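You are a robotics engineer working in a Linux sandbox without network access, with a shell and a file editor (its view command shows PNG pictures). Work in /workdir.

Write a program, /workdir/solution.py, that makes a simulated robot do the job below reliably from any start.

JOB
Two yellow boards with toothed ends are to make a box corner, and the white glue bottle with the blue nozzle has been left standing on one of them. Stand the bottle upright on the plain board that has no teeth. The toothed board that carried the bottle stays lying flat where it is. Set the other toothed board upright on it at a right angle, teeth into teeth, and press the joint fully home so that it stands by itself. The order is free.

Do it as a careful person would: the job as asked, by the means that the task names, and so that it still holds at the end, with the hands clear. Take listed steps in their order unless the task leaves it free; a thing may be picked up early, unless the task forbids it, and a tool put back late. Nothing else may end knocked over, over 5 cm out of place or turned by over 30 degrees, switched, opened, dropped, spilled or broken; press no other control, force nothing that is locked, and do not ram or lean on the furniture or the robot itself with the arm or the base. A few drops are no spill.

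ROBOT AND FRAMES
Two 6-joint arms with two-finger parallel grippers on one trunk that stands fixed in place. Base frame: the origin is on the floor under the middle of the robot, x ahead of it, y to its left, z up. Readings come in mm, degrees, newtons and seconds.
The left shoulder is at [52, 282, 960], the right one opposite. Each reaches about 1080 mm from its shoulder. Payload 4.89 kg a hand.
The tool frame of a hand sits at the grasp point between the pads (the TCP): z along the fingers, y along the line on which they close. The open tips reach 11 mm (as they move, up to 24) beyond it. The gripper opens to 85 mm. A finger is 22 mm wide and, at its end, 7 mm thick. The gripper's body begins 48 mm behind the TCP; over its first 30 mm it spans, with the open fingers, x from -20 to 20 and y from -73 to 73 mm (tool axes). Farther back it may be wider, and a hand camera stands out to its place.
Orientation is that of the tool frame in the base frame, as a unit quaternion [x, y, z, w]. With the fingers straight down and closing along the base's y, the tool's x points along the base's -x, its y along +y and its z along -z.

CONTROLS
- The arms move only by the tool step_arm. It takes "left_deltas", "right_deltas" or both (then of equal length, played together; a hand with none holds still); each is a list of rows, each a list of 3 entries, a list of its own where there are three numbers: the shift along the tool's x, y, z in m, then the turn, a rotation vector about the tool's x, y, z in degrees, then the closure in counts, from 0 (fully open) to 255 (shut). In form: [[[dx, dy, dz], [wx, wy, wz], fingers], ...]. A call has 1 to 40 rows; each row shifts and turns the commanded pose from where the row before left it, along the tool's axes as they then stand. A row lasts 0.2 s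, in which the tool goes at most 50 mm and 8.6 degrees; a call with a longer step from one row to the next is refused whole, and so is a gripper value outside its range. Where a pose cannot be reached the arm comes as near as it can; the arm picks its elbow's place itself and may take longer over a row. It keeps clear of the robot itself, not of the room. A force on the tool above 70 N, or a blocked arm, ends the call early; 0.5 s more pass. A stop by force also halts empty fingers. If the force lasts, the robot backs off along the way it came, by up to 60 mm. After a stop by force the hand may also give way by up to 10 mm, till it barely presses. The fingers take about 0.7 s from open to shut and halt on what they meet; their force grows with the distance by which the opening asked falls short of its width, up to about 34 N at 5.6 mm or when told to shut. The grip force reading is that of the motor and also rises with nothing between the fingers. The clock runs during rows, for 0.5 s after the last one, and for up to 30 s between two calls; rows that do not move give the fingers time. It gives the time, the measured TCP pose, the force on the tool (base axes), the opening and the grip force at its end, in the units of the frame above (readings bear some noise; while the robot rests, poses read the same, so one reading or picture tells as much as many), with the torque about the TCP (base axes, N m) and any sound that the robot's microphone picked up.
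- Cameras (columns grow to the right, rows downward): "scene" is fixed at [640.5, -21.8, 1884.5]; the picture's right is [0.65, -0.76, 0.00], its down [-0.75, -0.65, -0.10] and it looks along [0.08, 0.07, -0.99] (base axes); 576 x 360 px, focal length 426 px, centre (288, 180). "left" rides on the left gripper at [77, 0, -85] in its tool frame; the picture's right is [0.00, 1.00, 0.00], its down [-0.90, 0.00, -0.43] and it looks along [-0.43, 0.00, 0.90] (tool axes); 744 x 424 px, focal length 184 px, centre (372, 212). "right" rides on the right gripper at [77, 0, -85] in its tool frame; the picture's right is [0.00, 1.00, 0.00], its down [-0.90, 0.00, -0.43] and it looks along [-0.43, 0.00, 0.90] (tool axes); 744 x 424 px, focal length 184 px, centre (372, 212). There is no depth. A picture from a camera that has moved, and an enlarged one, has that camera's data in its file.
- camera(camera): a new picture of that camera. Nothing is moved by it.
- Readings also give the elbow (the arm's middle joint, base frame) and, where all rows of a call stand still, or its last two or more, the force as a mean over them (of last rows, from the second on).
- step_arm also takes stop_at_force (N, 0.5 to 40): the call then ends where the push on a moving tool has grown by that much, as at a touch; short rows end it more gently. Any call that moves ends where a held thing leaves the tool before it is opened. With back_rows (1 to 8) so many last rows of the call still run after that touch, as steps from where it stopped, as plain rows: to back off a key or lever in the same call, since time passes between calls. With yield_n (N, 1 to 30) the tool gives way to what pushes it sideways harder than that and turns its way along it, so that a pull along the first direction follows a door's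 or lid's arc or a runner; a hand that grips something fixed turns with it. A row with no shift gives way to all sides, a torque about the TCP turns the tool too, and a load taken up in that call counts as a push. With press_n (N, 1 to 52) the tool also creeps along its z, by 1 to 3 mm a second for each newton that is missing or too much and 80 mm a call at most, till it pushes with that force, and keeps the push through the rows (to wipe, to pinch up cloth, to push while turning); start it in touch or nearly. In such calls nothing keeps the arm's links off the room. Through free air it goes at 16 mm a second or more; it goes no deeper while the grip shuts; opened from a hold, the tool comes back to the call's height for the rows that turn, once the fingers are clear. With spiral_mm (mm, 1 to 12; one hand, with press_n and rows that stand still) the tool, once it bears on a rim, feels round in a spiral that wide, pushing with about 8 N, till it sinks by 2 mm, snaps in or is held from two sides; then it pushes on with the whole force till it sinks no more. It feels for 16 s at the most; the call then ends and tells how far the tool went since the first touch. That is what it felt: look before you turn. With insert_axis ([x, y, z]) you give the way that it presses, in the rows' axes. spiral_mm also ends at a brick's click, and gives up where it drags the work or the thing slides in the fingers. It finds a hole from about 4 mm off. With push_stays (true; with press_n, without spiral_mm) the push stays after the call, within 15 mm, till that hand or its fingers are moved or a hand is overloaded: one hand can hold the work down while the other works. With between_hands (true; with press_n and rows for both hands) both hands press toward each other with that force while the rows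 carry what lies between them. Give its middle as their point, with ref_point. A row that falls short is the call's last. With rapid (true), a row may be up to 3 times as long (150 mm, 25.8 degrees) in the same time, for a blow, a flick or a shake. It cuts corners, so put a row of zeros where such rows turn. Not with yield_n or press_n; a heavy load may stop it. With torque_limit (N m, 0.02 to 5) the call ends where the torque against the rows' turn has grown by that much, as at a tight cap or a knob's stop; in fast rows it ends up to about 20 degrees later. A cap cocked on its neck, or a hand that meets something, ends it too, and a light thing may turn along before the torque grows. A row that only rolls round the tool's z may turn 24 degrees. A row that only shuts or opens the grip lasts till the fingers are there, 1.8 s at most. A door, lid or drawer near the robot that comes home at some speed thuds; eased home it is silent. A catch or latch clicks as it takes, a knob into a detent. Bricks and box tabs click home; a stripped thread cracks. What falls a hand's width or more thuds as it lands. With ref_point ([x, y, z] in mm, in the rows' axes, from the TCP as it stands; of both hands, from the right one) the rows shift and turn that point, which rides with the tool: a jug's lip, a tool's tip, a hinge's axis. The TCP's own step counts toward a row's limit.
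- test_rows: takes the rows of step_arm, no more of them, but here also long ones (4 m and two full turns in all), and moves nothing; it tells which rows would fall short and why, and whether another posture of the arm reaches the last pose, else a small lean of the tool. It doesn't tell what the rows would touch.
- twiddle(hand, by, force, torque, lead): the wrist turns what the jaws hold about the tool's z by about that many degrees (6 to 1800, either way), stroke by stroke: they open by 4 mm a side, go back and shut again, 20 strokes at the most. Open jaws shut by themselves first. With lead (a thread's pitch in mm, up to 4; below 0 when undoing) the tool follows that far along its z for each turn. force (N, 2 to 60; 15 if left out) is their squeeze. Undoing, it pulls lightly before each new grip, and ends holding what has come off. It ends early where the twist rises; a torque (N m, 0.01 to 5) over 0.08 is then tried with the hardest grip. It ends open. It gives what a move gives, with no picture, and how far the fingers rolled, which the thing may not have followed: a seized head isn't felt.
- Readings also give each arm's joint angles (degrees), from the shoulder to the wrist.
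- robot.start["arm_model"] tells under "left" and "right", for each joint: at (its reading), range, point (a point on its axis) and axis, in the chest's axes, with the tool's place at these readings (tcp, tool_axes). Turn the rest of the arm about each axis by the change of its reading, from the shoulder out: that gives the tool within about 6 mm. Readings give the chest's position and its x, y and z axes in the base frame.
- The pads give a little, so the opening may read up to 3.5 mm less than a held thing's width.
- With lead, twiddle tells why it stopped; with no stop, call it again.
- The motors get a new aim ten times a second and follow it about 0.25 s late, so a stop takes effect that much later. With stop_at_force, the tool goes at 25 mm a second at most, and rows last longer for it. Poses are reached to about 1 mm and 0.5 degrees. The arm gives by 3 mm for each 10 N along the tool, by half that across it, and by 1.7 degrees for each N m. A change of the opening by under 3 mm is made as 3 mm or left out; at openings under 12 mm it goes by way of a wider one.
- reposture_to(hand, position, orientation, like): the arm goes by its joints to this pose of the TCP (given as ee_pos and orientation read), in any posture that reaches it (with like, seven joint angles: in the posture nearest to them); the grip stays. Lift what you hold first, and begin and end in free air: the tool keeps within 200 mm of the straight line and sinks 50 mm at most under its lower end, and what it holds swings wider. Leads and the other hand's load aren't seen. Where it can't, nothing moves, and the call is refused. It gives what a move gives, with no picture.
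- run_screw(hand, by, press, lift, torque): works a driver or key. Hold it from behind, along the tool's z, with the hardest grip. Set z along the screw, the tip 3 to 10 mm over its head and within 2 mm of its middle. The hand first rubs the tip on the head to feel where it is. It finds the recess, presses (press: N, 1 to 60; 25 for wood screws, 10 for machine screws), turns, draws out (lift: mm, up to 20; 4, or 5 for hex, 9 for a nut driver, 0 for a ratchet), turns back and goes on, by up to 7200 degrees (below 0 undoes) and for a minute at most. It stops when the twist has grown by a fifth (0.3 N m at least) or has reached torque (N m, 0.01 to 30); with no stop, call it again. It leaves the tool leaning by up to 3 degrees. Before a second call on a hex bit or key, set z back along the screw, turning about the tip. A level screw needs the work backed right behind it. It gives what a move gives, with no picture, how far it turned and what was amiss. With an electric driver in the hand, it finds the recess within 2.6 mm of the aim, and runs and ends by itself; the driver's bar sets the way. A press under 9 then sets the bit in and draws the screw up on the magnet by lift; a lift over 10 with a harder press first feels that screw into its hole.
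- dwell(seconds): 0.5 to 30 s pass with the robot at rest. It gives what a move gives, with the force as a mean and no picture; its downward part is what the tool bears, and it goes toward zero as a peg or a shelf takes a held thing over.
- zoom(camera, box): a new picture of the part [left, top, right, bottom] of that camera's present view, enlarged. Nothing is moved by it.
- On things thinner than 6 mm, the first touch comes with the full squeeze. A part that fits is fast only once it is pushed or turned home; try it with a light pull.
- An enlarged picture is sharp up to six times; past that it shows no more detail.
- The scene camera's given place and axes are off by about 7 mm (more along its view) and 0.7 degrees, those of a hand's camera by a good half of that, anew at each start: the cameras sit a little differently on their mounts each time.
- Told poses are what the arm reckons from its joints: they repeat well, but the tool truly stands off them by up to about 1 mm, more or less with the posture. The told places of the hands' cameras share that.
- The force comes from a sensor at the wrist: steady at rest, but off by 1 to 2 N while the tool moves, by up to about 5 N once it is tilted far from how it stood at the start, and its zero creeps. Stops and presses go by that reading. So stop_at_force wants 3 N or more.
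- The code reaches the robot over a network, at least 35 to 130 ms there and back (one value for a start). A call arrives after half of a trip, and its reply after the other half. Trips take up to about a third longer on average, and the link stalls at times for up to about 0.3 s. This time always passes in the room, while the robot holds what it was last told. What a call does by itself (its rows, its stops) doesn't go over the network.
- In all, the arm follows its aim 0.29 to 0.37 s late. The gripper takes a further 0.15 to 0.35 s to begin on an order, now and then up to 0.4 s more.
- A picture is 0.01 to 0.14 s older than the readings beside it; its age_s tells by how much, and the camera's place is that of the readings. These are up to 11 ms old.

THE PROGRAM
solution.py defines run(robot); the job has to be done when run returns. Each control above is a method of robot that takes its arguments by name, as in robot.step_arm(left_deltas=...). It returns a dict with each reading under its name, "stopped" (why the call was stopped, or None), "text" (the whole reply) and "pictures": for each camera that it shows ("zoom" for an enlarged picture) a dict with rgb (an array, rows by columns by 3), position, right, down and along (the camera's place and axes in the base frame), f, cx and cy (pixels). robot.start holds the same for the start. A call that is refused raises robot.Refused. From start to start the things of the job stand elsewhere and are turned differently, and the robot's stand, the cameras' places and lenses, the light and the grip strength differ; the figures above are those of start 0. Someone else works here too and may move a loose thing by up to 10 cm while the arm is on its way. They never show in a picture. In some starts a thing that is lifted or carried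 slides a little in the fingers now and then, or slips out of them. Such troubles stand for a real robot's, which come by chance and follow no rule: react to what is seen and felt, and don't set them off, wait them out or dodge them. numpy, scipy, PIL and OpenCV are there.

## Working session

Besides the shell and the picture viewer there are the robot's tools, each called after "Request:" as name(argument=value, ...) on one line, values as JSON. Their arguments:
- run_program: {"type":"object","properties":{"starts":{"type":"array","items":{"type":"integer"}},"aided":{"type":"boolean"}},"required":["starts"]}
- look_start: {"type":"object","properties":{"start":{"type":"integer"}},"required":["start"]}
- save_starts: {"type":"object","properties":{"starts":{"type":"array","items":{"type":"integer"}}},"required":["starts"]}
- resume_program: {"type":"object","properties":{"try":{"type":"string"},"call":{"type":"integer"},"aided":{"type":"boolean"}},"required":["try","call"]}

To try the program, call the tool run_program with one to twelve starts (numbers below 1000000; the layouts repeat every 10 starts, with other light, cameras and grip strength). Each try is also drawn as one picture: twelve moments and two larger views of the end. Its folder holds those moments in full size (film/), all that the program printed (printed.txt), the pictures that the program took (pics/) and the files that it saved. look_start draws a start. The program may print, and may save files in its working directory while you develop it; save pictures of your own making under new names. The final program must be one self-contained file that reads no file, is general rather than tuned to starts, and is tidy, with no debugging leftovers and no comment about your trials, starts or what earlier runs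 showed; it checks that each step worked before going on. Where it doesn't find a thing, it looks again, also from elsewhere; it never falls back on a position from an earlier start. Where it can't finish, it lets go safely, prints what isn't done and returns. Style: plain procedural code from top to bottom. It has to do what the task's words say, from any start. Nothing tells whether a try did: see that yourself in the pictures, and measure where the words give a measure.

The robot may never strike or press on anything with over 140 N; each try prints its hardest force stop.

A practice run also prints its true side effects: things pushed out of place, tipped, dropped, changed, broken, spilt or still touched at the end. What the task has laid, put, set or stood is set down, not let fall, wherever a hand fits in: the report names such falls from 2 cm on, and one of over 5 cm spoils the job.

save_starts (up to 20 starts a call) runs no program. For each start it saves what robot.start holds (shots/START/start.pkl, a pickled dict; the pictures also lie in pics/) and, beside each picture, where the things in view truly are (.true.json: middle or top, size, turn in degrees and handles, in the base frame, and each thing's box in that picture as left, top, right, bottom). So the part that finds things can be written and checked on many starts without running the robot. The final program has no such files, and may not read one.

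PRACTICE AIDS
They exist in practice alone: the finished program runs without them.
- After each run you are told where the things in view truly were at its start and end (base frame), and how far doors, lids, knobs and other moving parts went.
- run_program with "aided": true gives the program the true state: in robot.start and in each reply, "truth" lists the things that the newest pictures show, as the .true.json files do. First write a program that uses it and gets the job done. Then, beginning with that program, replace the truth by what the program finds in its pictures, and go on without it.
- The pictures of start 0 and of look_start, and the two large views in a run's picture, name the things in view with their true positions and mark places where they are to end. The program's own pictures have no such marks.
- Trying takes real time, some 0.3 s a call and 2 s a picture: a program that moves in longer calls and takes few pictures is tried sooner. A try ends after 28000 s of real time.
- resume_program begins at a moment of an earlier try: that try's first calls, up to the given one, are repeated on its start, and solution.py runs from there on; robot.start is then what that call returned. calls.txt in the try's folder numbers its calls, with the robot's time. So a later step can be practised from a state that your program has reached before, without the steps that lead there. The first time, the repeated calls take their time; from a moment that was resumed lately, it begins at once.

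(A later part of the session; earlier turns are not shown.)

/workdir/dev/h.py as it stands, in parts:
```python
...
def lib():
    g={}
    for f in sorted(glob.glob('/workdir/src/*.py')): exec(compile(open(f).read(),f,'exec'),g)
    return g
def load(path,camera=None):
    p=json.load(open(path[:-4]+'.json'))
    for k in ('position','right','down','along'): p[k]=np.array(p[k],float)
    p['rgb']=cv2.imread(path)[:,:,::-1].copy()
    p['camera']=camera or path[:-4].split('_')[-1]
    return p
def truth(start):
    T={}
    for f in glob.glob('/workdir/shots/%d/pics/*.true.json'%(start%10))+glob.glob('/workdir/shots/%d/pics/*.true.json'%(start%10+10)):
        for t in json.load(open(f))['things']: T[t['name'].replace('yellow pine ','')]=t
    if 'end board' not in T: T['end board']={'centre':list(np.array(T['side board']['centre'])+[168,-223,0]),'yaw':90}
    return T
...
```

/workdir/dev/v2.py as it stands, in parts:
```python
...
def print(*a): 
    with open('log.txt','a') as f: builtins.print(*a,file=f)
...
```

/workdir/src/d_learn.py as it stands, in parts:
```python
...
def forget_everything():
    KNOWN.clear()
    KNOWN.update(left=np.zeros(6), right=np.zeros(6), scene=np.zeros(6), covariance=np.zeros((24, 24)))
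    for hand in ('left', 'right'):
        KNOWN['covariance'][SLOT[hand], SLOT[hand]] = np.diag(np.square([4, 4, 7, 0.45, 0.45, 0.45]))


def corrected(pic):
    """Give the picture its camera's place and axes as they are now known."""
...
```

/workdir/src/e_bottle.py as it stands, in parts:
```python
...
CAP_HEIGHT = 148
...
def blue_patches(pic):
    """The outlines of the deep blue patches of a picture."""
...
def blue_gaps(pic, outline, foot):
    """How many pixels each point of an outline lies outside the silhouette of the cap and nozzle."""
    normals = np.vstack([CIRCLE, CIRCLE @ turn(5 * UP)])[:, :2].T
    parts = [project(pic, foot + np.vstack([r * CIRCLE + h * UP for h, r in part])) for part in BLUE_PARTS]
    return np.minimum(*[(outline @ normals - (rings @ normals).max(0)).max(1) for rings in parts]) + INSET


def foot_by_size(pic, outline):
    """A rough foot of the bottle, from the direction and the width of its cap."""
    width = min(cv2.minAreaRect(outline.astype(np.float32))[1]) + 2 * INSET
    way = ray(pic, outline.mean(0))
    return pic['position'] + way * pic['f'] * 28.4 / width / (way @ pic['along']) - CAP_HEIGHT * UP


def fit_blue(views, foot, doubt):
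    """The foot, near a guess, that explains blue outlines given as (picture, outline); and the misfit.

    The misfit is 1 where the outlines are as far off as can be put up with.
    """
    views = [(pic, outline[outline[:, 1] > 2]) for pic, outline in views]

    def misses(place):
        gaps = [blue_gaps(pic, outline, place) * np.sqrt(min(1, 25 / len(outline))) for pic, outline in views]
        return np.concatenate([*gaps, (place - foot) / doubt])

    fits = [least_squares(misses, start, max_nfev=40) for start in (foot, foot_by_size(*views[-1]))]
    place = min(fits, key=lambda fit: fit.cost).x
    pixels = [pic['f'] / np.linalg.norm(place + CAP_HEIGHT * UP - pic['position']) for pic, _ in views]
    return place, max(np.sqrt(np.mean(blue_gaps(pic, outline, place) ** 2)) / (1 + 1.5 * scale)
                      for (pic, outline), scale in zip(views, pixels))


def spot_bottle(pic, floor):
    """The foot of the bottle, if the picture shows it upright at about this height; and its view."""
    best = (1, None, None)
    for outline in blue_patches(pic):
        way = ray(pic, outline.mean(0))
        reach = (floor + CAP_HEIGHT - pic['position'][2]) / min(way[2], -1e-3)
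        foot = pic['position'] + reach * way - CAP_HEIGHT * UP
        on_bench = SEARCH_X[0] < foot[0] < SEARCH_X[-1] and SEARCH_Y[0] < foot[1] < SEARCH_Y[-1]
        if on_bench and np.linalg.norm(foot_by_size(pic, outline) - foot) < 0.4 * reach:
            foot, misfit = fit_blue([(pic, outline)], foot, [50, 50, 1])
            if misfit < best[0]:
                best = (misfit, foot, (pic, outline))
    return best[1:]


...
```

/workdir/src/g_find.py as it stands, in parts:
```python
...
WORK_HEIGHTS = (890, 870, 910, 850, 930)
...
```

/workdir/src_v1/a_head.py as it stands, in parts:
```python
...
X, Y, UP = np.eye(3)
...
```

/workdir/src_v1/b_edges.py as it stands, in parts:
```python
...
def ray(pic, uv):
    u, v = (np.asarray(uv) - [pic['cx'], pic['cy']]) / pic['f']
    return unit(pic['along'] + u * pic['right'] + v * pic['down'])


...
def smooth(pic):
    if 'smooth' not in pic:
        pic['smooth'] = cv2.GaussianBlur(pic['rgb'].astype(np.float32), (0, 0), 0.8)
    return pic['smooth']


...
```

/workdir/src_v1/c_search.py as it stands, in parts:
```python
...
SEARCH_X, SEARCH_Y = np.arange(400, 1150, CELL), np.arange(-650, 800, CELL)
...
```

```bash
cd /workdir && cat src/i_join.py src/j_run.py; cat dev/build.py dev/scan.py dev/h.py; ls runs | tail -30
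```

```text
# ---------------------------------------------------------------- standing the loose board up

# Places of the upright board's teeth in the joint's axes (along the row, outward, up), from home.
BESIDE, OVER = np.array([0, 33, 0.0]), np.array([-0.1, 3, DEPTH + 2])
END_GRIP, TOP_GRIP, PALM = 13, 30, 48


def lying_axes(pose):
    """A lying toothed board's axes with z up: along its teeth, toward their tips, up."""
    return frame(UP, np.cross(pose[1][:, 1], UP))


def joint_axes(flat):
    """Along the flat board's row of teeth, toward their tips, and across its upper face."""
    return flat[1] * [1, 1, np.sign(flat[1][2, 2])]


def mated(flat, offset):
    """The pose of the upright board, teeth down and fit to mesh, at this offset from home."""
    row, _, up = joint_axes(flat).T
    return flat[0] + joint_axes(flat) @ offset, np.column_stack([-row, -up, np.cross(row, up)])


def offset_of(board, flat):
    return (board[0] - flat[0]) @ joint_axes(flat)


def top_of(board):
    return board[0] + BACK * board[1][:, 1]


def grip_depth(board):
    return (tool('right')[0] - top_of(board)) @ board[1][:, 1]


def steer(robot, board, goal, **options):
    """Move the held board to a pose. Gives where it should now be."""
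    before = tool('right')
    move(robot, 'right', carried(before, board, goal), **options)
    return carried(board, before, tool('right'))


def watch_joint(robot):
    """Bring the left camera over the flat board, facing its teeth. True if it sees them."""
    for back, height in ((170, 340), (78, 150)):
        out = lying_axes(KNOWN['flat'])[:, 1]
        move(robot, 'left', (KNOWN['flat'][0] - back * out + height * UP, leaning(azimuth_of(out), 35, -1)))
        if not sight(robot, 'left', 'flat'):
            return False
    return True


def match_upright(pic, guess, spans):
    """The upright board near a guess, or None. It may have slid down and twisted in the fingers.

    Every height is tried by itself, since rows of teeth also fit fairly well at wrong heights.
    """
    others = [(TOOTHED, KNOWN['flat'])]
    row, _, across = guess[1].T
    best, best_merit, best_share = None, 0, 0
    for twists, span in (((-1, 0, 1), spans[0]), (np.arange(-18, 19, 1.5), max(spans[0], 36))):
        shifts = lattice([row, across, UP], [span, spans[1], 1.5], 1.5)
        for drop in np.arange(-3, max(0, offset_of(guess, KNOWN['flat'])[2]) + 2, 3):
            pose = slide_board(pic, TOOTHED, swung((guess[0] - drop * UP, guess[1]), across, twists), shifts, 1.0, others)
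            pose, share, _ = fit_board(pic, TOOTHED, pose, [3, 3, 3, 0.4, 1, 0.7], (1.5, 1, 0.5, 0.3), others)
            merit = len(lone_edges(pic, TOOTHED, pose, others)[0]) * (share - 0.5)
            if merit > best_merit:
                best, best_merit, best_share = pose, merit, share
        if best_share > 0.75:
            break
    if best:  #dev
        note('upright', offset_of(guess, KNOWN['flat']), '->', offset_of(best, KNOWN['flat']), turn_of(best[1] @ mated(KNOWN['flat'], OVER)[1].T), best_share, float(best_merit), 'depth', float(grip_depth(best)))  #dev
    return best if best_share > 0.65 else None


def see_upright(robot, guess, spans=(30, 3)):
    """The upright board as the left camera sees it whole, or None. spans: how far along and across it may be."""
    return match_upright(look_at_board(robot, 'left', [guess], spans[0]), guess, spans)


def grip_lying(robot):
    """Take the loose board by the plain end, which juts out over the bench's edge. True if it is held."""
    side_grip = frame([1, 1, 0], np.array([-1, 1, 0]))
    stations = [([-20, 70, 150], frame([0.26, 0, -0.97], heading(-110))),
                ([-60, -60, 170], frame([1, 0, -1], np.array([-1, 0, -1]))),
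                ([-20, -70, 120], side_grip), ([0, -45, 0], side_grip), ([0, 0, 0], side_grip)]
    for offset, R in stations:
        axes = lying_axes(KNOWN['loose'])
        pose = (KNOWN['loose'][0] + axes @ (offset + (BACK + END_GRIP) * Y), axes @ R)
        if offset[2] > 0:
            done = move(robot, 'right', pose, grip=WIDE, swing=6) and sight(robot, 'right', 'loose')
        else:
            done = move(robot, 'right', pose, pace=25 if offset[1] else 5, stop_at_force=5)
        if not done:
            return False
    fingers(robot, 'right', SHUT)
    return abs(opening('right') - THICK) < 4


def tip_up(robot):
    """Swing the gripped board up about the tips of its teeth, clear of the flat one. Gives its pose."""
    lying, grip = KNOWN['loose'], tool('right')
    side, ahead, _ = lying_axes(lying).T
    pivot = lying[0] + DEPTH / 2 * ahead - THICK / 2 * UP
    draw = max(10, BESIDE[1] - offset_of((pivot + THICK / 2 * ahead, None), KNOWN['flat'])[1])
    poses = []
    for angle in range(0, 91, 5):
        Q, lift = turn(-angle * side), 1 + 3 * np.sin(np.radians(angle))
        poses.append((pivot + lift * UP - draw * min(1, angle / 30) * ahead + Q @ (grip[0] - pivot), Q @ grip[1]))
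    move(robot, 'right', *poses)
    return carried(lying, grip, tool('right'))


def bring_beside(robot, board):
    """Carry the upright board just over the bench to its place beside the joint. Gives its pose, or None."""
    goal = mated(KNOWN['flat'], BESIDE + 4 * UP)
    for _ in range(12):
        board = see_upright(robot, board, (45, 6))
        if board is None or opening('right') < 12:
            return None
        way = goal[0] - board[0]
        distance = np.linalg.norm(level(way))
        if distance < 8:
            return board
        step = level(way) / np.ceil(distance / 70) + way[2] * UP * (grip_depth(board) > 7)
        board = steer(robot, board, (board[0] + step, goal[1]), pace=12)
    return None


def from_top(board, depth):
    """The tool straight over the middle of the upright board, its camera toward the robot."""
    row = board[1][:, 0]
    return top_of(board) - depth * UP, frame(-UP, -row * np.sign(row[0]))


def grip_top(robot, board):
    """Set the upright board down and take it anew from straight above. Gives its pose, or None."""
    upright = (board[0], frame(level(board[1][:, 2]), level(board[1][:, 0])))
    if board[1][2, 1] > -np.cos(np.radians(1.5)):
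        board = steer(robot, board, upright, pace=8, swing=3)
    before = tool('right')
    set_down(robot, 'right')
    board = carried(board, before, tool('right'))
    fingers(robot, 'right', AJAR)
    board = see_upright(robot, board)
    if board is None:
        return None
    (p, R), (goal, down) = tool('right'), from_top(board, TOP_GRIP)
    move(robot, 'right', (p, down), (goal - R[:, 1] * ((goal - p) @ R[:, 1]), down), pace=8, swing=6)
    fingers(robot, 'right', SHUT)
    return see_upright(robot, board) if abs(opening('right') - THICK) < 4 else None


# ---------------------------------------------------------------- making the joint

def see_joint(robot, guess):
    """Measure both boards in one close picture of the teeth. Gives the upright one's pose, or None."""
    flat = KNOWN['flat']
    marks = np.array([(-84, -35, 45), (84, -35, 45), (0, -90, 10), (0, 15, 48)])
    pic = look_closer(robot, 'left', flat[0] + marks @ joint_axes(flat).T)
    board = match_upright(pic, guess, (5, 3)) or see_upright(robot, guess)
    if board:
        flat, share, _ = fit_board(pic, TOOTHED, flat, [2, 2, 0.5, 0.1, 0.1, 0.5], others=[(TOOTHED, board)])
        if share > 0.55:
            KNOWN['flat'] = flat
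        note('joint', offset_of(board, flat), 'flat', flat[0], share)  #dev
    return board


def mesh_teeth(robot, board):
    """Bring the held board's teeth over the gaps and let them sink in. Gives its pose, or None."""
    misses = 0
    for _ in range(40):
        flat = KNOWN['flat']
        offset, aim = offset_of(board, flat), OVER + X * (0, 0.25, -0.25)[misses % 3]
        skew = np.linalg.norm(turn_of(mated(flat, aim)[1] @ board[1].T))
        if offset[2] < DEPTH - 1.5 and offset[1] < 10 and skew < 2:
            return board
        if grip_depth(board) < 16:
            board = grip_top(robot, board)
        elif offset[2] < DEPTH + 1:
            board = steer(robot, board, (board[0] + (DEPTH + 4 - offset[2]) * UP, board[1]), pace=8)
        elif skew < 0.7 and (np.abs(offset - aim) < [0.3, 1, 1]).all():
            board = steer(robot, board, (board[0] - 5 * UP, board[1]), pace=1, rest=2)
            misses += 1
        else:
            far = np.linalg.norm(offset - aim) > 10
            goal = mated(flat, aim + 2 * far * UP)
            board = steer(robot, board, (goal[0], goal[1] if skew > 0.5 else board[1]), pace=4, rest=2,
                          **({'stop_at_force': 6} if far else {}))
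        board = board and see_joint(robot, board)
        if board is None or opening('right') < 12:
            return None
    return None


def press_with_palm(robot, force):
    """Open the fingers around the meshed board, press on its top with the palm and come away."""
    home = mated(KNOWN['flat'], np.zeros(3))
    fingers(robot, 'right', WIDE)
    move(robot, 'right', from_top(home, PALM - 14), pace=15, stop_at_force=10)
    move(robot, 'right', from_top(home, PALM + 26), pace=2, stop_at_force=force)
    move(robot, 'right', from_top(home, -35), pace=20)


def press_home(robot, board):
    """Sink the meshed board to the bottom of the gaps and press it home. True if it then stands there."""
    for height in (9, 9):
        offset = offset_of(board, KNOWN['flat'])
        shift = [0, (-0.2 - offset[1]) * (offset[2] < 11), min(0, height - offset[2])]
        board = steer(robot, board, (board[0] + joint_axes(KNOWN['flat']) @ shift, board[1]), pace=1.5, stop_at_force=12)
        board = see_joint(robot, board) or board
    nudge(robot, 'right', -24 * UP, pace=1.5, stop_at_force=28)
    for force in (36, 40, 40):
        press_with_palm(robot, force)
        if joint_is_home(robot):
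            return True
    return False


def joint_is_home(robot):
    board = see_joint(robot, mated(KNOWN['flat'], 9 * UP))
    return (board is not None and NOW['snapped'] and (np.abs(offset_of(board, KNOWN['flat'])) < [1, 2, 1.5]).all()
            and abs(board[1][2, 1]) > np.cos(np.radians(2)))


def join_boards(robot):
    """Stand the loose board up and press it into the flat one. True if the joint is made."""
    if not (find_loose(robot) and watch_joint(robot) and grip_lying(robot)):
        return False
    board = bring_beside(robot, tip_up(robot))
    board = board and grip_top(robot, board)
    board = board and mesh_teeth(robot, board)
    return bool(board) and press_home(robot, board)


# ---------------------------------------------------------------- the job

def run(robot):
    begin(robot)
    move(robot, 'right', OUTLOOKS['right'][0])
    if not find_carrier(robot):
        print('Not done: the bottle and the board under it were not found.')
        return
    find_loose(robot)
    plain = move_bottle(robot, None)
    joined = plain is not None and join_boards(robot)
    print('bottle', plain is not None, 'joined', joined, NOW['time_s'])
import glob, sys, re
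final = 'final' in sys.argv
text = ''.join(open(f).read() for f in sorted(glob.glob('/workdir/src/*.py')))
if final:
    text = ''.join(l for l in text.splitlines(True) if not l.rstrip().endswith('#dev'))
for extra in sys.argv[1:]:
    if extra.endswith('.py'): text += open(extra).read()
open('/workdir/solution.py', 'w').write(text)
compile(text, 'solution.py', 'exec'); print(len(text.splitlines()), 'lines')
import sys,glob,re,numpy as np
for d in sorted(sum([glob.glob('/workdir/runs/'+a+'_*') for a in sys.argv[1:]],[]),key=lambda d:(d.split('/')[-1][:3],int(d.split('start')[1]))):
    L=open(d+'/log.txt').read().splitlines()
    num=lambda l:[float(x) for x in re.findall(r'-?\d+\.?\d*',l)]
    sights=[float(l.split()[4]) for l in L if ' sight ' in l]
    bott=[num(l) for l in L if ' bottle [' in l]
    up=[l for l in L if ' upright ' in l]
    slides=[]
    for l in up:
        v=num(l); dz=v[6]-v[3]; dx=v[4]-v[1]
        if abs(dz)>2.5 or abs(dx)>4 or abs(v[8])>1.5: slides.append('%.0fs z%.0f:%+.0f x%+.0f r%+.0f'%(v[0],v[3],dz,dx,v[8]))
    bs=['%.0fs %+.0f'%(b[0],b[3]-a[3]) for a,b in zip(bott,bott[1:]) if b[3]-a[3]<-3.5]
    print(d.split('/')[-1],'surv',sum(' survey ' in l for l in L),'srch',sum(' search ' in l for l in L),'sight %.2f'%min(sights,default=0),
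      'plain',min([float(l.split()[-1]) for l in L if ' plain ' in l],default=0),'bmis %.1f lean %.0f'%(max([b[6] for b in bott],default=0),max([np.hypot(b[4],b[5]) for b in bott],default=0)),bs,
      'up %.2f'%min([num(l)[10] for l in up],default=0),'nj',sum(' joint ' in l for l in L),slides,[l.split(':')[1].strip() for l in L if 'heard' in l],
      'stops',[l.split()[0] for l in L if 'stopped' in l and 'as was asked' not in l and 'as much' not in l])
import json, cv2, numpy as np, glob, re, time, os, sys
np.set_printoptions(precision=2, suppress=True, linewidth=200)
def lib():
    g={}
    for f in sorted(glob.glob('/workdir/src/*.py')): exec(compile(open(f).read(),f,'exec'),g)
    return g
def load(path,camera=None):
    p=json.load(open(path[:-4]+'.json'))
    for k in ('position','right','down','along'): p[k]=np.array(p[k],float)
    p['rgb']=cv2.imread(path)[:,:,::-1].copy()
    p['camera']=camera or path[:-4].split('_')[-1]
    return p
def truth(start):
    T={}
    for f in glob.glob('/workdir/shots/%d/pics/*.true.json'%(start%10))+glob.glob('/workdir/shots/%d/pics/*.true.json'%(start%10+10)):
        for t in json.load(open(f))['things']: T[t['name'].replace('yellow pine ','')]=t
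    if 'end board' not in T: T['end board']={'centre':list(np.array(T['side board']['centre'])+[168,-223,0]),'yaw':90}
    return T
def draw(g,pic,boards,scale=1):
    im=cv2.resize(pic['rgb'],None,fx=scale,fy=scale,interpolation=cv2.INTER_CUBIC)
    for k,b in enumerate(boards):
        uv=g['seen_edges'](pic,*b,2,boards)[3]
        for u in uv: cv2.circle(im,(int((u[0]*scale-.5)*16),int((u[1]*scale-.5)*16)),10,[(255,0,0),(0,0,255),(0,160,0)][k%3],-1,cv2.LINE_AA,4)
    return im[:,:,::-1]
008_start7
008_start8
008_start9
009_start9
010_start11
011_start4
011_start9
012_start11
012_start12
012_start6
012_start7
013_start12
014_start20
014_start21
015_start20
015_start22
015_start23
015_start24
016_start25
016_start26
016_start27
016_start28
016_start29
016_start30
016_start31
016_start32
016_start33
016_start34
016_start35
016_start36
```

```bash
cd /workdir && ls runs/016_start30/pics | head -80; cat dev/t12.py; cat dev/mont.py; grep -n bottle runs/016_start30/log.txt
```

```text
000_left.json
000_left.png
000_right.json
000_right.png
000_scene.json
000_scene.png
003_left.json
003_left.png
004_zoom.json
004_zoom.png
007_right.json
007_right.png
008_zoom.json
008_zoom.png
010_zoom.json
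010_zoom.png
011_left.json
011_left.png
012_zoom.json
012_zoom.png
013_left.json
013_left.png
014_zoom.json
014_zoom.png
017_zoom.json
017_zoom.png
018_left.json
018_left.png
019_zoom.json
019_zoom.png
021_zoom.json
021_zoom.png
022_left.json
022_left.png
025_left.json
025_left.png
027_left.json
027_left.png
029_left.json
029_left.png
032_left.json
032_left.png
034_left.json
034_left.png
036_left.json
036_left.png
039_left.json
039_left.png
041_left.json
041_left.png
043_left.json
043_left.png
046_left.json
046_left.png
048_left.json
048_left.png
050_left.json
050_left.png
051_zoom.json
051_zoom.png
058_zoom.json
058_zoom.png
059_zoom.json
059_zoom.png
061_left.json
061_left.png
062_zoom.json
062_zoom.png
064_zoom.json
064_zoom.png
067_zoom.json
067_zoom.png
069_zoom.json
069_zoom.png
072_zoom.json
072_zoom.png
074_zoom.json
074_zoom.png
077_zoom.json
077_zoom.png
from h import *
g=lib(); g['note']=lambda *a:None; globals().update({k:v for k,v in g.items() if not k.startswith('__')})
forget_everything()
def gaps(pic,outline,foot,lean):
    normals = np.vstack([CIRCLE, CIRCLE @ turn(5 * UP)])[:, :2].T
    parts = [project(pic, foot + CAP_HEIGHT*UP+np.vstack([r * CIRCLE + (h-CAP_HEIGHT) * UP for h, r in part])@turn([*lean,0]).T) for part in BLUE_PARTS]
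    return np.minimum(*[(outline @ normals - (rings @ normals).max(0)).max(1) for rings in parts]) + INSET
def fit(pic):
    o=max(blue_patches(pic),key=len); o=o[o[:,1]>2]; f=foot_by_size(pic,o)
    r=least_squares(lambda s:np.r_[gaps(pic,o,s[:3],s[3:])*np.sqrt(25/len(o)),s[3:]/15],np.r_[f,0,0])
    return r.x,np.sqrt(np.mean(gaps(pic,o,r.x[:3],r.x[3:])**2))
KNOWN['left']=np.array([0.56, 3.99, -3.31, -0.35, 0.15, -0.19]); R='/workdir/runs/016_start32/pics/'
for n in ('030','036','039','041','043','045','050'): print(n,*fit(corrected(load(R+n+'_left.png'))))
forget_everything()
for run in sorted(glob.glob('/workdir/runs/01[56]_*')):
    F=sorted(glob.glob(run+'/pics/*left.png'))[8:19]
    print(run[-11:],' '.join('%.0f/%.0f(%.1f)'%(*x[3:],m) for x,m in [fit(corrected(load(f))) for f in F]))
import sys, cv2, numpy as np
out, cols = sys.argv[1], int(sys.argv[2])
ims=[cv2.imread(f) for f in sys.argv[3:]]
h=max(i.shape[0] for i in ims); w=max(i.shape[1] for i in ims)
T=[]
for f,i in zip(sys.argv[3:],ims):
    c=np.zeros((h,w,3),np.uint8); c[:i.shape[0],:i.shape[1]]=i
    cv2.putText(c,'/'.join(f.split('/')[-3:])[-40:],(5,15),0,0.5,(0,0,255),1); T.append(c)
while len(T)%cols: T.append(T[0]*0)
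cv2.imwrite(out,np.vstack([np.hstack(T[k:k+cols]) for k in range(0,len(T),cols)]))
16:  18.0 bottle [708.87, 23.73, 888.18] [0.05, 0.04] 1.58
18:  20.3 bottle [708.45, 29.99, 888.91] [0.03, 0.09] 0.42
20:  22.4 bottle [707.81, 30.77, 888.58] [-0.05, 0.48] 0.54
22:  25.0 bottle [706.16, 30.72, 888.68] [0.44, 0.55] 0.49
24:  26.5 bottle [706.3, 30.35, 900.96] [0.31, 0.45] 0.46
26:  28.5 bottle [713.36, 68.92, 901.0] [0.34, 0.59] 0.54
28:  30.4 bottle [721.05, 107.79, 900.66] [0.37, 0.63] 0.53
30:  32.3 bottle [727.04, 146.55, 900.73] [1.07, 1.26] 0.74
32:  34.2 bottle [734.02, 185.28, 900.77] [1.23, 1.57] 0.89
34:  36.2 bottle [740.38, 221.0, 900.86] [-0.63, 2.76] 1.64
36:  37.9 bottle [746.64, 249.08, 901.19] [1.08, 2.53] 1.66
38:  39.6 bottle [751.14, 275.9, 900.64] [1.78, 3.19] 1.65
40:  41.4 bottle [757.45, 301.11, 901.3] [1.57, 3.12] 1.66
```

```bash
cd /workdir && cat > dev/t13.py <<'E'
from h import *
g=lib(); g['note']=lambda *a:None; globals().update({k:v for k,v in g.items() if not k.startswith('__')})
forget_everything()
T=[]
for run,ns in (('016_start30',('029','039','043','048')),('016_start32',('030','041','043','045')),('016_start34',('029','039','043','046')),('016_start29',('029','039','043','046'))):
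    F=sorted(glob.glob('/workdir/runs/%s/pics/*left.png'%run))
    for n in ns:
        f=min(F,key=lambda f:abs(int(f.split('/')[-1][:3])-int(n)))
        pic=corrected(load(f)); im=cv2.resize(pic['rgb'],None,fx=2,fy=2)[:,:,::-1].copy()
        for o in blue_patches(pic):
            for u in o: cv2.circle(im,(int(u[0]*2),int(u[1]*2)),1,(0,0,255),-1)
        c=im[:440,520:970]; c=c.copy(); cv2.putText(c,run+' '+f.split('/')[-1],(5,15),0,0.5,(0,0,255),1); T.append(c)
cv2.imwrite('/tmp/a.png',np.vstack([np.hstack(T[k:k+4]) for k in range(0,16,4)]))
E
cd dev && python3 t13.py
```

```text
(no output)
```

View /tmp/a.png

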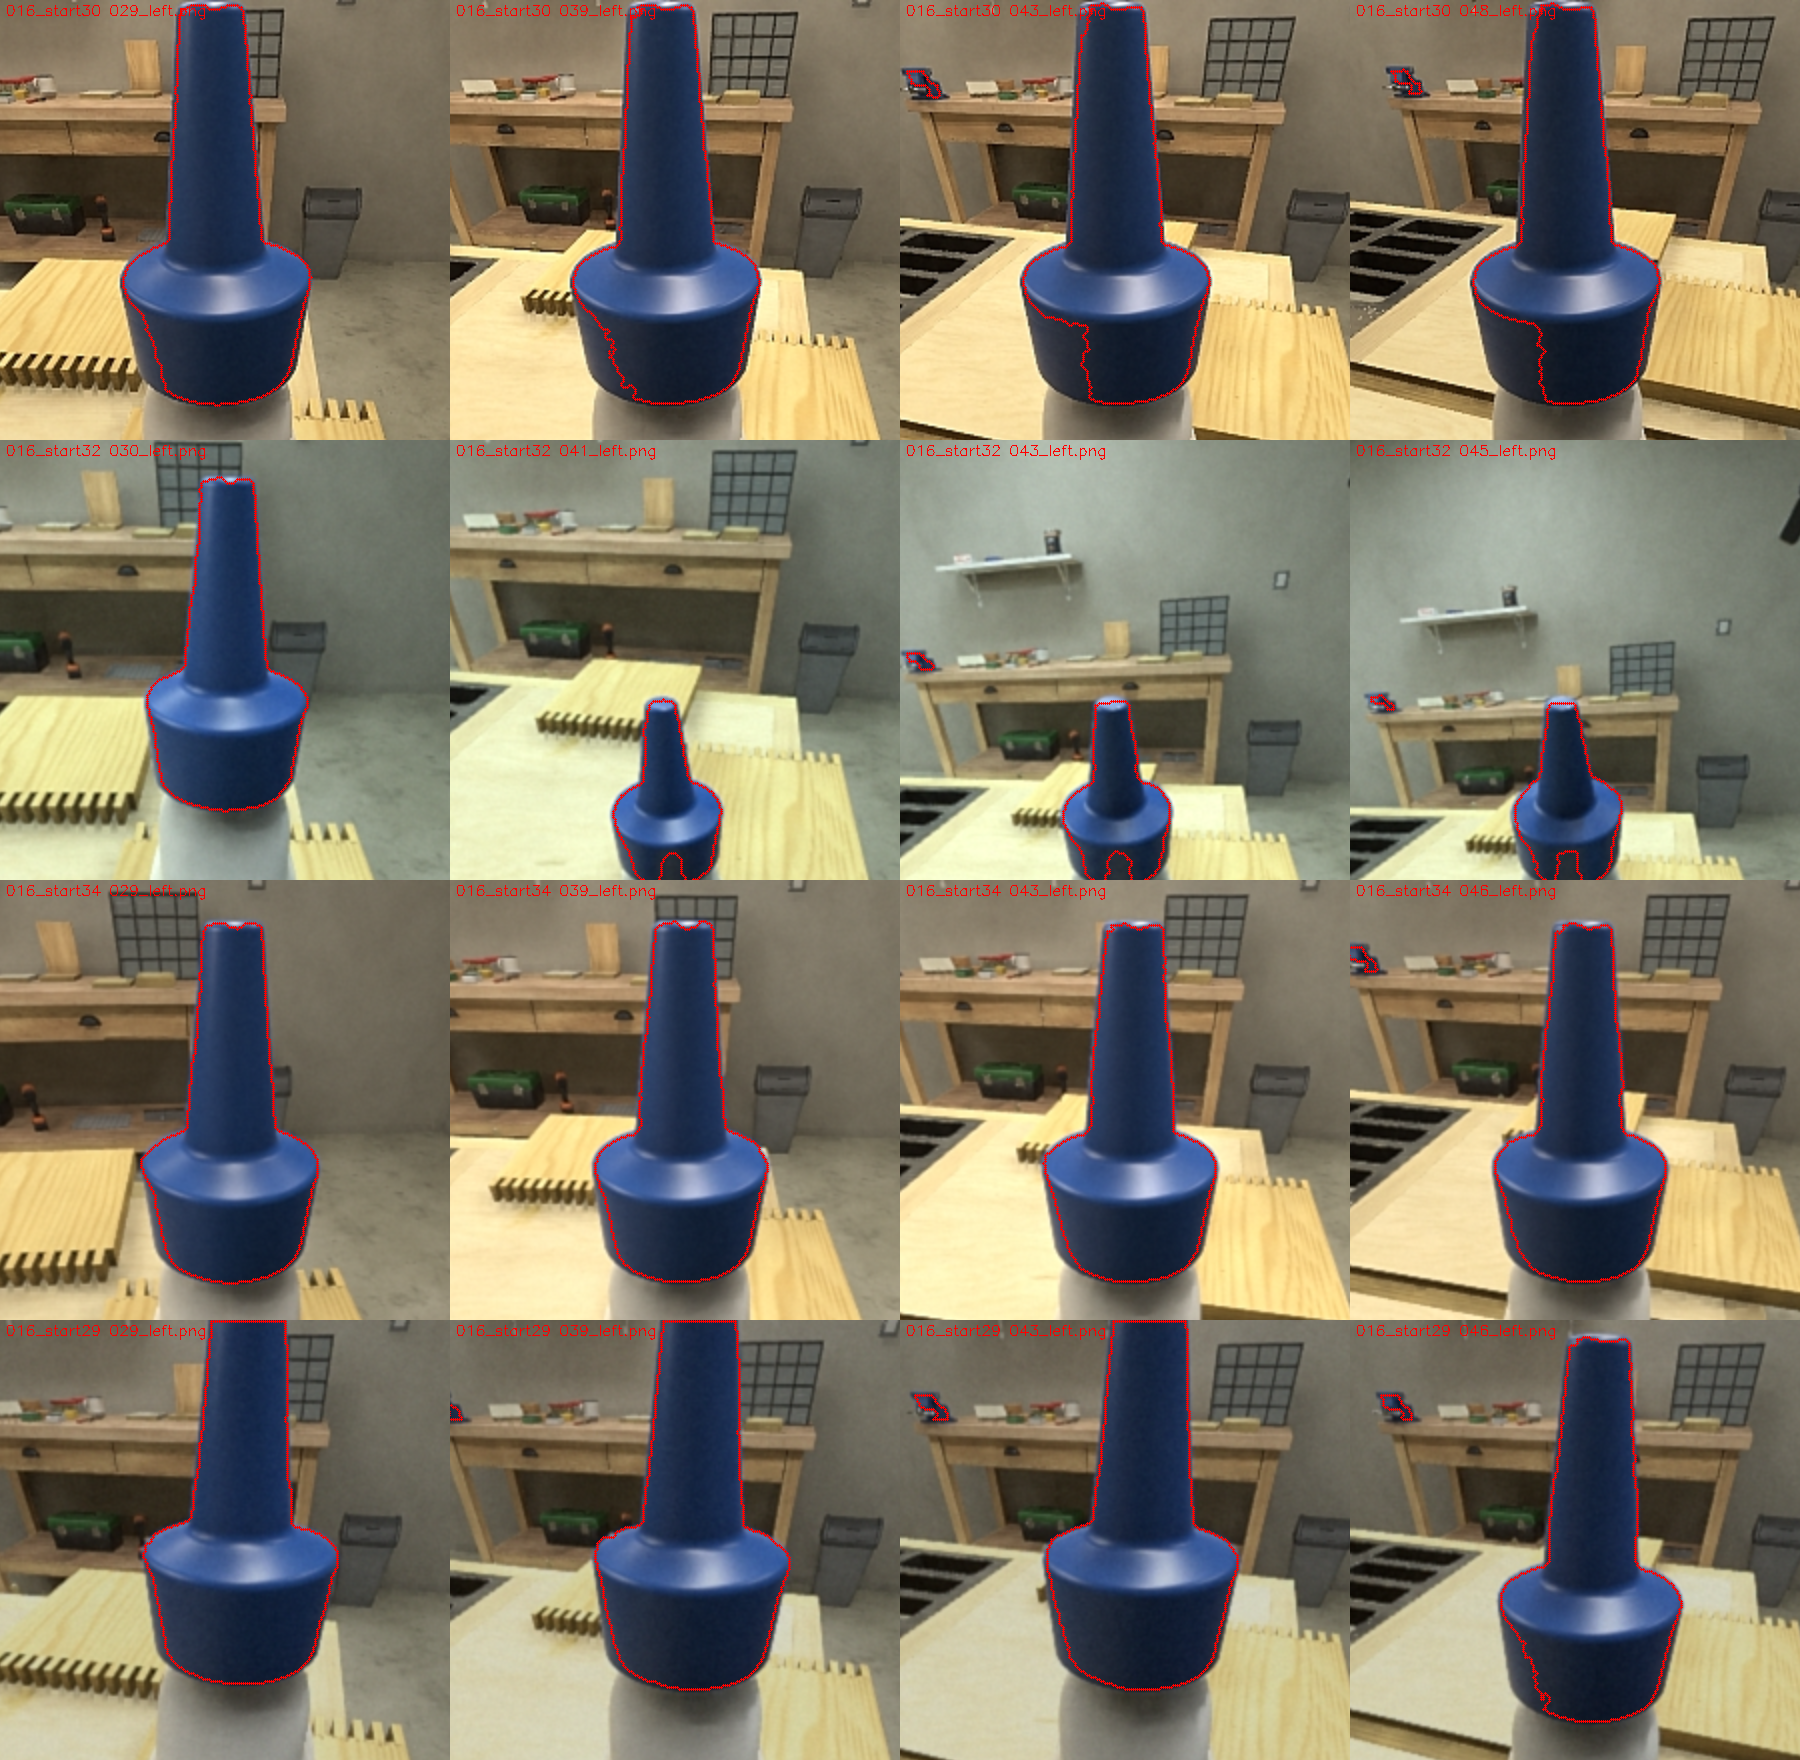

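```bash
cd /workdir/dev && cat > t14.py <<'E'
from h import *
g=lib(); g['note']=lambda *a:None; globals().update({k:v for k,v in g.items() if not k.startswith('__')})
forget_everything()
pic=corrected(load('/workdir/runs/016_start30/pics/048_left.png'))
s=smooth(pic)
print(s[175,325:370:4]); print(s[130,310:330:3])
pic=corrected(load('/workdir/runs/016_start32/pics/045_left.png'))
s=smooth(pic)
print(s[215,345:395:4])
E
python3 t14.py
```

```text
[[239.68 219.41 169.04]
 [ 74.48  72.3   73.19]
 [ 53.09  54.92  63.41]
 [ 43.47  46.63  55.49]
 [ 36.75  40.55  49.27]
 [ 32.94  36.1   45.39]
 [ 32.17  36.29  44.21]
 [ 27.22  31.62  40.46]
 [ 23.66  29.19  38.81]
 [ 19.9   26.55  37.98]
 [ 16.78  24.75  37.54]
 [ 14.05  23.19  37.  ]]
[[115.69 104.32  80.56]
 [201.08 182.71 137.64]
 [234.01 206.26 147.88]
 [231.97 204.12 144.38]
 [230.36 206.4  157.18]
 [118.36 122.11 136.59]
 [ 72.01  95.39 144.86]]
[[228.72 235.14 199.52]
 [ 75.22  85.79  93.12]
 [ 44.55  56.42  71.97]
 [ 30.53  42.52  59.44]
 [ 27.68  39.45  54.04]
 [ 34.64  43.53  52.4 ]
 [ 36.93  45.15  52.13]
 [ 33.42  41.79  52.45]
 [ 26.78  39.57  57.2 ]
 [ 17.91  35.38  58.43]
 [ 20.03  34.8   56.3 ]
 [ 49.6   60.22  66.71]
 [182.23 184.23 154.99]]
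```

```bash
cd /workdir && python3 - <<'E'
import re
s=open('src/e_bottle.py').read()
old=s[s.index("def fit_blue"):s.index("def spot_bottle")]
new='''def fit_blue(views, foot, doubt):
    """The foot, near a guess, that explains blue outlines given as (picture, outline); and the misfit.

    The misfit is 1 where the outlines are as far off as can be put up with.
    A part of an outline may stray, since the cap's shaded side hardly looks blue.
    """
    views = [(pic, outline[outline[:, 1] > 2]) for pic, outline in views]

    def misses(place):
        gaps = [blue_gaps(pic, outline, place) for pic, outline in views]
        return np.concatenate([*[np.arcsinh(gap) * np.sqrt(min(1, 25 / len(gap))) for gap in gaps], (place - foot) / doubt])

    fits = [least_squares(misses, start, max_nfev=40) for start in (foot, foot_by_size(*views[-1]))]
    place = min(fits, key=lambda fit: fit.cost).x
    pixels = [pic['f'] / np.linalg.norm(place + CAP_HEIGHT * UP - pic['position']) for pic, _ in views]
    return place, max(np.percentile(np.abs(blue_gaps(pic, outline, place)), 65) / (1 + 1.5 * scale)
                      for (pic, outline), scale in zip(views, pixels))


'''
open('src/e_bottle.py','w').write(s.replace(old,new))
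E
cd dev && cat > t15.py <<'E'
from h import *
g=lib(); g['note']=lambda *a:None; globals().update({k:v for k,v in g.items() if not k.startswith('__')})
forget_everything()
for run in sorted(glob.glob('/workdir/runs/01[56]_*')):
    F=sorted(glob.glob(run+'/pics/*left.png'))[5:19]
    out=[]
    for f in F:
        pic=corrected(load(f)); o=max(blue_patches(pic),key=len); t=time.time()
        foot,m=fit_blue([(pic,o)],foot_by_size(pic,o),[20,20,20])
        out.append('%.1f(%.2f)'%(foot[2],m))
    print(run[-11:],' '.join(out))
# false positives among other patches
worst=[]
for f in sorted(glob.glob('/workdir/runs/01[56]_*/pics/*left.png'))[::3]:
    pic=corrected(load(f)); P=sorted(blue_patches(pic),key=len)
    for o in P:
        for floor in WORK_HEIGHTS:
            way = ray(pic, o.mean(0)); reach = (floor + CAP_HEIGHT - pic['position'][2]) / min(way[2], -1e-3)
            foot = pic['position'] + reach * way - CAP_HEIGHT * UP
            if SEARCH_X[0] < foot[0] < SEARCH_X[-1] and SEARCH_Y[0] < foot[1] < SEARCH_Y[-1] and np.linalg.norm(foot_by_size(pic, o) - foot) < 0.4 * reach:
                foot,m=fit_blue([(pic,o)],foot,[50,50,1])
                if o is not P[-1]: worst.append((round(m,2),f[-30:],floor,foot.round()))
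print(sorted(worst,key=lambda w:w[0])[:10])
E
python3 t15.py; cat t11.py | head -40
```

```text
015_start20 886.1(0.21) 889.6(0.16) 888.7(0.15) 888.8(0.13) 901.6(0.13) 901.3(0.15) 902.0(0.15) 901.3(0.14) 901.5(0.14) 901.4(0.16) 901.1(0.18) 901.8(0.20) 901.5(0.23) 1075.5(0.94)
015_start22 893.8(0.23) 894.9(0.19) 893.9(0.15) 893.9(0.15) 906.1(0.16) 907.0(0.14) 907.1(0.13) 906.8(0.12) 906.3(0.12) 907.0(0.12) 906.4(0.11) 906.6(0.12) 906.9(0.15) 906.2(0.16)
015_start23 875.9(0.19) 880.3(0.23) 880.0(0.14) 879.9(0.11) 892.3(0.11) 891.5(0.11) 891.6(0.15) 892.2(0.15) 891.6(0.16) 891.5(0.17) 891.9(0.18) 891.9(0.18) 1076.7(0.88)
015_start24 893.3(0.25) 892.3(0.16) 891.4(0.11) 891.6(0.11) 904.0(0.11) 903.4(0.10) 903.5(0.10) 903.8(0.09) 903.5(0.10) 903.9(0.10) 903.0(0.11) 903.8(0.11) 903.8(0.12) 903.8(0.14)
016_start25 884.0(0.21) 887.2(0.19) 886.3(0.13) 886.3(0.16) 898.4(0.15) 898.3(0.12) 898.7(0.15) 899.1(0.15) 898.1(0.15) 898.4(0.13) 898.4(0.17) 898.9(0.18) 1080.7(0.84)
016_start26 884.1(0.20) 887.3(0.17) 886.2(0.16) 886.2(0.15) 896.0(0.15) 896.8(0.16) 896.7(0.19) 896.5(0.18) 896.0(0.15) 897.1(0.16) 895.7(0.16) 896.9(0.17) 1077.1(1.00)
016_start27 890.2(0.17) 889.4(0.19) 889.0(0.14) 889.0(0.14) 889.1(0.15) 889.6(0.17) 889.0(0.16) 888.9(0.16) 900.5(0.16) 900.5(0.14) 900.3(0.14) 900.5(0.13) 900.3(0.14) 900.1(0.16)
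016_start28 887.3(0.21) 885.7(0.17) 883.8(0.11) 883.8(0.10) 894.3(0.10) 895.7(0.12) 895.1(0.13) 895.1(0.13) 895.2(0.14) 894.8(0.15) 895.5(0.15) 895.0(0.14) 1078.8(0.65)
016_start29 890.9(0.25) 894.1(0.19) 893.9(0.20) 894.0(0.18) 904.6(0.18) 905.4(0.14) 905.5(0.13) 905.0(0.12) 906.2(0.14) 905.0(0.15) 899.8(0.20) 905.3(0.20) 905.8(0.21) 905.5(0.21)
016_start30 887.3(0.28) 890.6(0.17) 890.1(0.17) 890.2(0.14) 902.5(0.14) 902.5(0.13) 902.1(0.14) 902.2(0.18) 902.2(0.19) 902.3(0.21) 902.6(0.21) 901.9(0.20) 902.6(0.21) 1079.7(0.76)
016_start31 885.3(0.20) 882.6(0.17) 881.1(0.11) 881.2(0.10) 892.2(0.10) 892.9(0.11) 891.6(0.11) 892.8(0.12) 892.6(0.12) 892.4(0.12) 892.7(0.12) 892.3(0.12) 891.7(0.13) 1076.0(0.84)
016_start32 892.0(0.20) 890.4(0.14) 888.6(0.11) 888.6(0.12) 900.8(0.12) 900.7(0.13) 900.6(0.13) 901.7(0.12) 869.3(0.30) 904.0(0.44) 905.9(0.52) 869.9(0.16) 1074.6(0.70) 1062.9(1.76)
016_start33 888.8(0.21) 888.1(0.20) 886.9(0.11) 887.0(0.11) 887.3(0.14) 899.2(0.13) 898.2(0.20) 900.0(0.18) 898.4(0.18) 898.9(0.20) 899.2(0.20) 898.5(0.22) 898.8(0.22) 1081.2(0.77)
016_start34 887.7(0.21) 888.3(0.16) 888.3(0.11) 888.2(0.14) 899.6(0.14) 900.8(0.14) 899.8(0.15) 900.1(0.16) 900.3(0.16) 900.2(0.17) 900.0(0.16) 900.5(0.18) 899.7(0.18) 900.2(0.18)
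016_start35 888.5(0.20) 886.6(0.18) 885.5(0.14) 885.6(0.10) 885.7(0.12) 895.9(0.12) 897.1(0.17) 897.3(0.17) 897.3(0.18) 896.9(0.18) 892.9(0.19) 896.8(0.18) 898.0(0.15) 893.1(0.33)
016_start36 893.0(0.22) 895.4(0.14) 894.2(0.17) 894.3(0.20) 906.5(0.21) 907.1(0.20) 906.6(0.17) 906.3(0.18) 907.3(0.18) 907.2(0.18) 906.7(0.18) 906.5(0.19) 1078.8(0.93)
[(np.float64(0.14), '/016_start32/pics/123_left.png', 870, array([825., 481., 870.])), (np.float64(0.16), '/015_start20/pics/060_left.png', 870, array([784., 314., 870.])), (np.float64(0.18), '/016_start27/pics/011_left.png', 890, array([712.,  24., 890.])), (np.float64(0.18), '/016_start31/pics/061_left.png', 870, array([827., 262., 870.])), (np.float64(0.19), '/016_start28/pics/013_left.png', 870, array([777.,  73., 870.])), (np.float64(0.2), '/016_start26/pics/011_left.png', 850, array([802.,  62., 850.])), (np.float64(0.21), '/016_start33/pics/011_left.png', 890, array([717.,  27., 890.])), (np.float64(0.22), '/015_start24/pics/067_left.png', 870, array([756., 410., 870.])), (np.float64(0.22), '/016_start32/pics/011_left.png', 870, array([769.,  19., 870.])), (np.float64(0.23), '/016_start25/pics/058_left.png', 890, array([752., 244., 890.]))]
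from h import *
g=lib(); g['note']=lambda *a:None; globals().update({k:v for k,v in g.items() if not k.startswith('__')})
forget_everything()
for run in sorted(glob.glob('/workdir/runs/01[56]_*')):
    f=sorted(glob.glob(run+'/pics/*left.png'))[1]
    pic=corrected(load(f)); s=int(run.split('start')[1]); tr=np.array(truth(s)['glue bottle']['centre'])*[1,1,0]+[0,0,889]
    foot,view=spot_bottle(pic,890)
    print(run[-11:],None if foot is None else (foot-tr, round(fit_blue([view],foot,[50,50,1])[1],2), foot_by_size(*view)-tr))
KNOWN['left']=np.array([0.56, 3.99, -3.31, -0.35, 0.15, -0.19]); R='/workdir/runs/016_start32/pics/'
for n,foot,d in (('039',(772,145,900),20),('041',(775,182,901),20),('043',(775,182,901),20),('045',(775,182,901),20),('050',(775,182,869),1)):
    pic=corrected(load(R+n+'_left.png')); foot=np.array(foot,float)
    print(n,[(foot_by_size(pic,o),fit_blue([(pic,o)],foot,[20,20,d])) for o in blue_patches(pic) if np.linalg.norm(foot_by_size(pic,o)-foot)<90])
print(spot_bottle(corrected(load(R+'057_left.png')),883)[0])
```

```bash
cd /workdir/dev && cat > t16.py <<'E'
from h import *
g=lib(); g['note']=lambda *a:None; globals().update({k:v for k,v in g.items() if not k.startswith('__')})
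forget_everything()
worst=[]
for f in sorted(glob.glob('/workdir/runs/01[56]_*/pics/*left.png')):
    s=int(f.split('start')[1].split('/')[0]); T=truth(s)
    a=np.array(T['glue bottle']['centre'][:2]); b=np.array([v for k,v in T.items() if 'blank' in k][0]['centre'][:2])
    pic=corrected(load(f)); P=sorted(blue_patches(pic),key=len)
    for o in P:
        for floor in WORK_HEIGHTS:
            way = ray(pic, o.mean(0)); reach = (floor + CAP_HEIGHT - pic['position'][2]) / min(way[2], -1e-3)
            foot = pic['position'] + reach * way - CAP_HEIGHT * UP
            t=np.clip((foot[:2]-a)@(b-a)/((b-a)@(b-a)),0,1)
            if np.linalg.norm(foot[:2]-a-t*(b-a))<90: continue
            if SEARCH_X[0] < foot[0] < SEARCH_X[-1] and SEARCH_Y[0] < foot[1] < SEARCH_Y[-1] and np.linalg.norm(foot_by_size(pic, o) - foot) < 0.4 * reach:
                foot,m=fit_blue([(pic,o)],foot,[50,50,1])
                worst.append((round(float(m),2),f[-30:],floor,foot.round(),len(o)))
for w in sorted(worst,key=lambda w:w[0])[:15]: print(w)
E
python3 t16.py; python3 t11.py
```

```text
(0.81, '/016_start33/pics/050_left.png', 910, array([1087., -137.,  911.]), 47)
(0.84, '/016_start32/pics/111_left.png', 910, array([1087.,   55.,  910.]), 35)
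(0.86, '/016_start32/pics/108_left.png', 910, array([1158.,  -80.,  911.]), 38)
(0.91, '/016_start33/pics/047_left.png', 910, array([1083., -162.,  911.]), 51)
(0.96, '/016_start32/pics/104_left.png', 910, array([1150., -126.,  911.]), 40)
(0.97, '/016_start32/pics/101_left.png', 910, array([1158., -168.,  911.]), 44)
(0.98, '/016_start32/pics/097_left.png', 910, array([1146., -211.,  911.]), 51)
(1.01, '/016_start33/pics/045_left.png', 910, array([1075., -186.,  911.]), 52)
(1.03, '/016_start32/pics/106_left.png', 910, array([1158., -110.,  911.]), 40)
(1.07, '/016_start33/pics/041_left.png', 910, array([1063., -235.,  911.]), 65)
(1.08, '/016_start32/pics/099_left.png', 910, array([1158., -196.,  910.]), 46)
(1.1, '/016_start33/pics/043_left.png', 910, array([1070., -211.,  911.]), 58)
(1.11, '/015_start23/pics/048_left.png', 890, array([1156., -218.,  890.]), 38)
(1.12, '/015_start23/pics/046_left.png', 890, array([1101., -174.,  890.]), 43)
(1.2, '/016_start35/pics/042_left.png', 910, array([1100., -365.,  911.]), 70)
015_start20 (array([-0.03,  1.21,  0.6 ]), np.float64(0.49), array([-13.25,  12.54,  15.57]))
015_start22 (array([ 0.6 , -5.89,  0.9 ]), np.float64(0.3), array([-22.49,  11.26,  21.8 ]))
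015_start23 (array([6.1 , 4.36, 0.55]), np.float64(0.64), array([3.11, 6.41, 3.12]))
015_start24 (array([-4.09, -4.27,  0.81]), np.float64(0.33), array([-32.54,  38.5 ,  43.05]))
016_start25 (array([  6.08, -12.22,   0.77]), np.float64(0.34), array([-41.03,  41.12,  52.06]))
016_start26 (array([2.41, 1.93, 0.67]), np.float64(0.73), array([ 23.62,  -8.03, -24.11]))
016_start27 (array([ 2.04, -5.68,  0.96]), np.float64(0.2), array([-32.31,  25.43,  39.55]))
016_start28 (array([-3.08,  3.33,  0.7 ]), np.float64(0.4), array([-11.18,   7.13,   6.4 ]))
016_start29 (array([-6.79,  1.95,  0.72]), np.float64(0.36), array([-22.64,  16.37,  19.43]))
016_start30 (array([-0.71, -4.47,  0.78]), np.float64(0.25), array([-26.52,  18.58,  29.81]))
016_start31 (array([-0.91, 14.43,  0.76]), np.float64(0.35), array([-41.75,  57.88,  46.75]))
016_start32 (array([-10.44,   3.86,   0.67]), np.float64(0.44), array([-12.04,   4.91,   2.59]))
016_start33 (array([ 7.44, -2.87,  0.97]), np.float64(0.23), array([-29.8 ,  29.68,  42.38]))
016_start34 (array([0.26, 2.25, 0.65]), np.float64(0.47), array([-35.08,  52.66,  51.62]))
016_start35 (array([-5.49,  4.46,  0.74]), np.float64(0.26), array([-37.35,  39.69,  36.69]))
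016_start36 (array([-0.13,  1.67,  0.72]), np.float64(0.36), array([ 3.78, -0.62, -4.39]))
039 [(array([773.34, 137.21, 906.62]), (array([772.68, 142.91, 900.82]), np.float64(0.12083662212819439)))]
041 [(array([780.91, 169.46, 870.08]), (array([781.  , 170.22, 868.48]), np.float64(0.34205129421720853)))]
043 [(array([776.73, 180.25, 903.38]), (array([777.27, 178.15, 901.89]), np.float64(0.40954914607465365)))]
045 [(array([775.38, 183.95, 903.49]), (array([776.1 , 181.2 , 903.37]), np.float64(0.5095167347968531)))]
050 [(array([787.97, 142.17, 874.94]), (array([788.55, 139.59, 868.79]), np.float64(0.16145404256889406)))]
[776.41 141.7  882.68]
```

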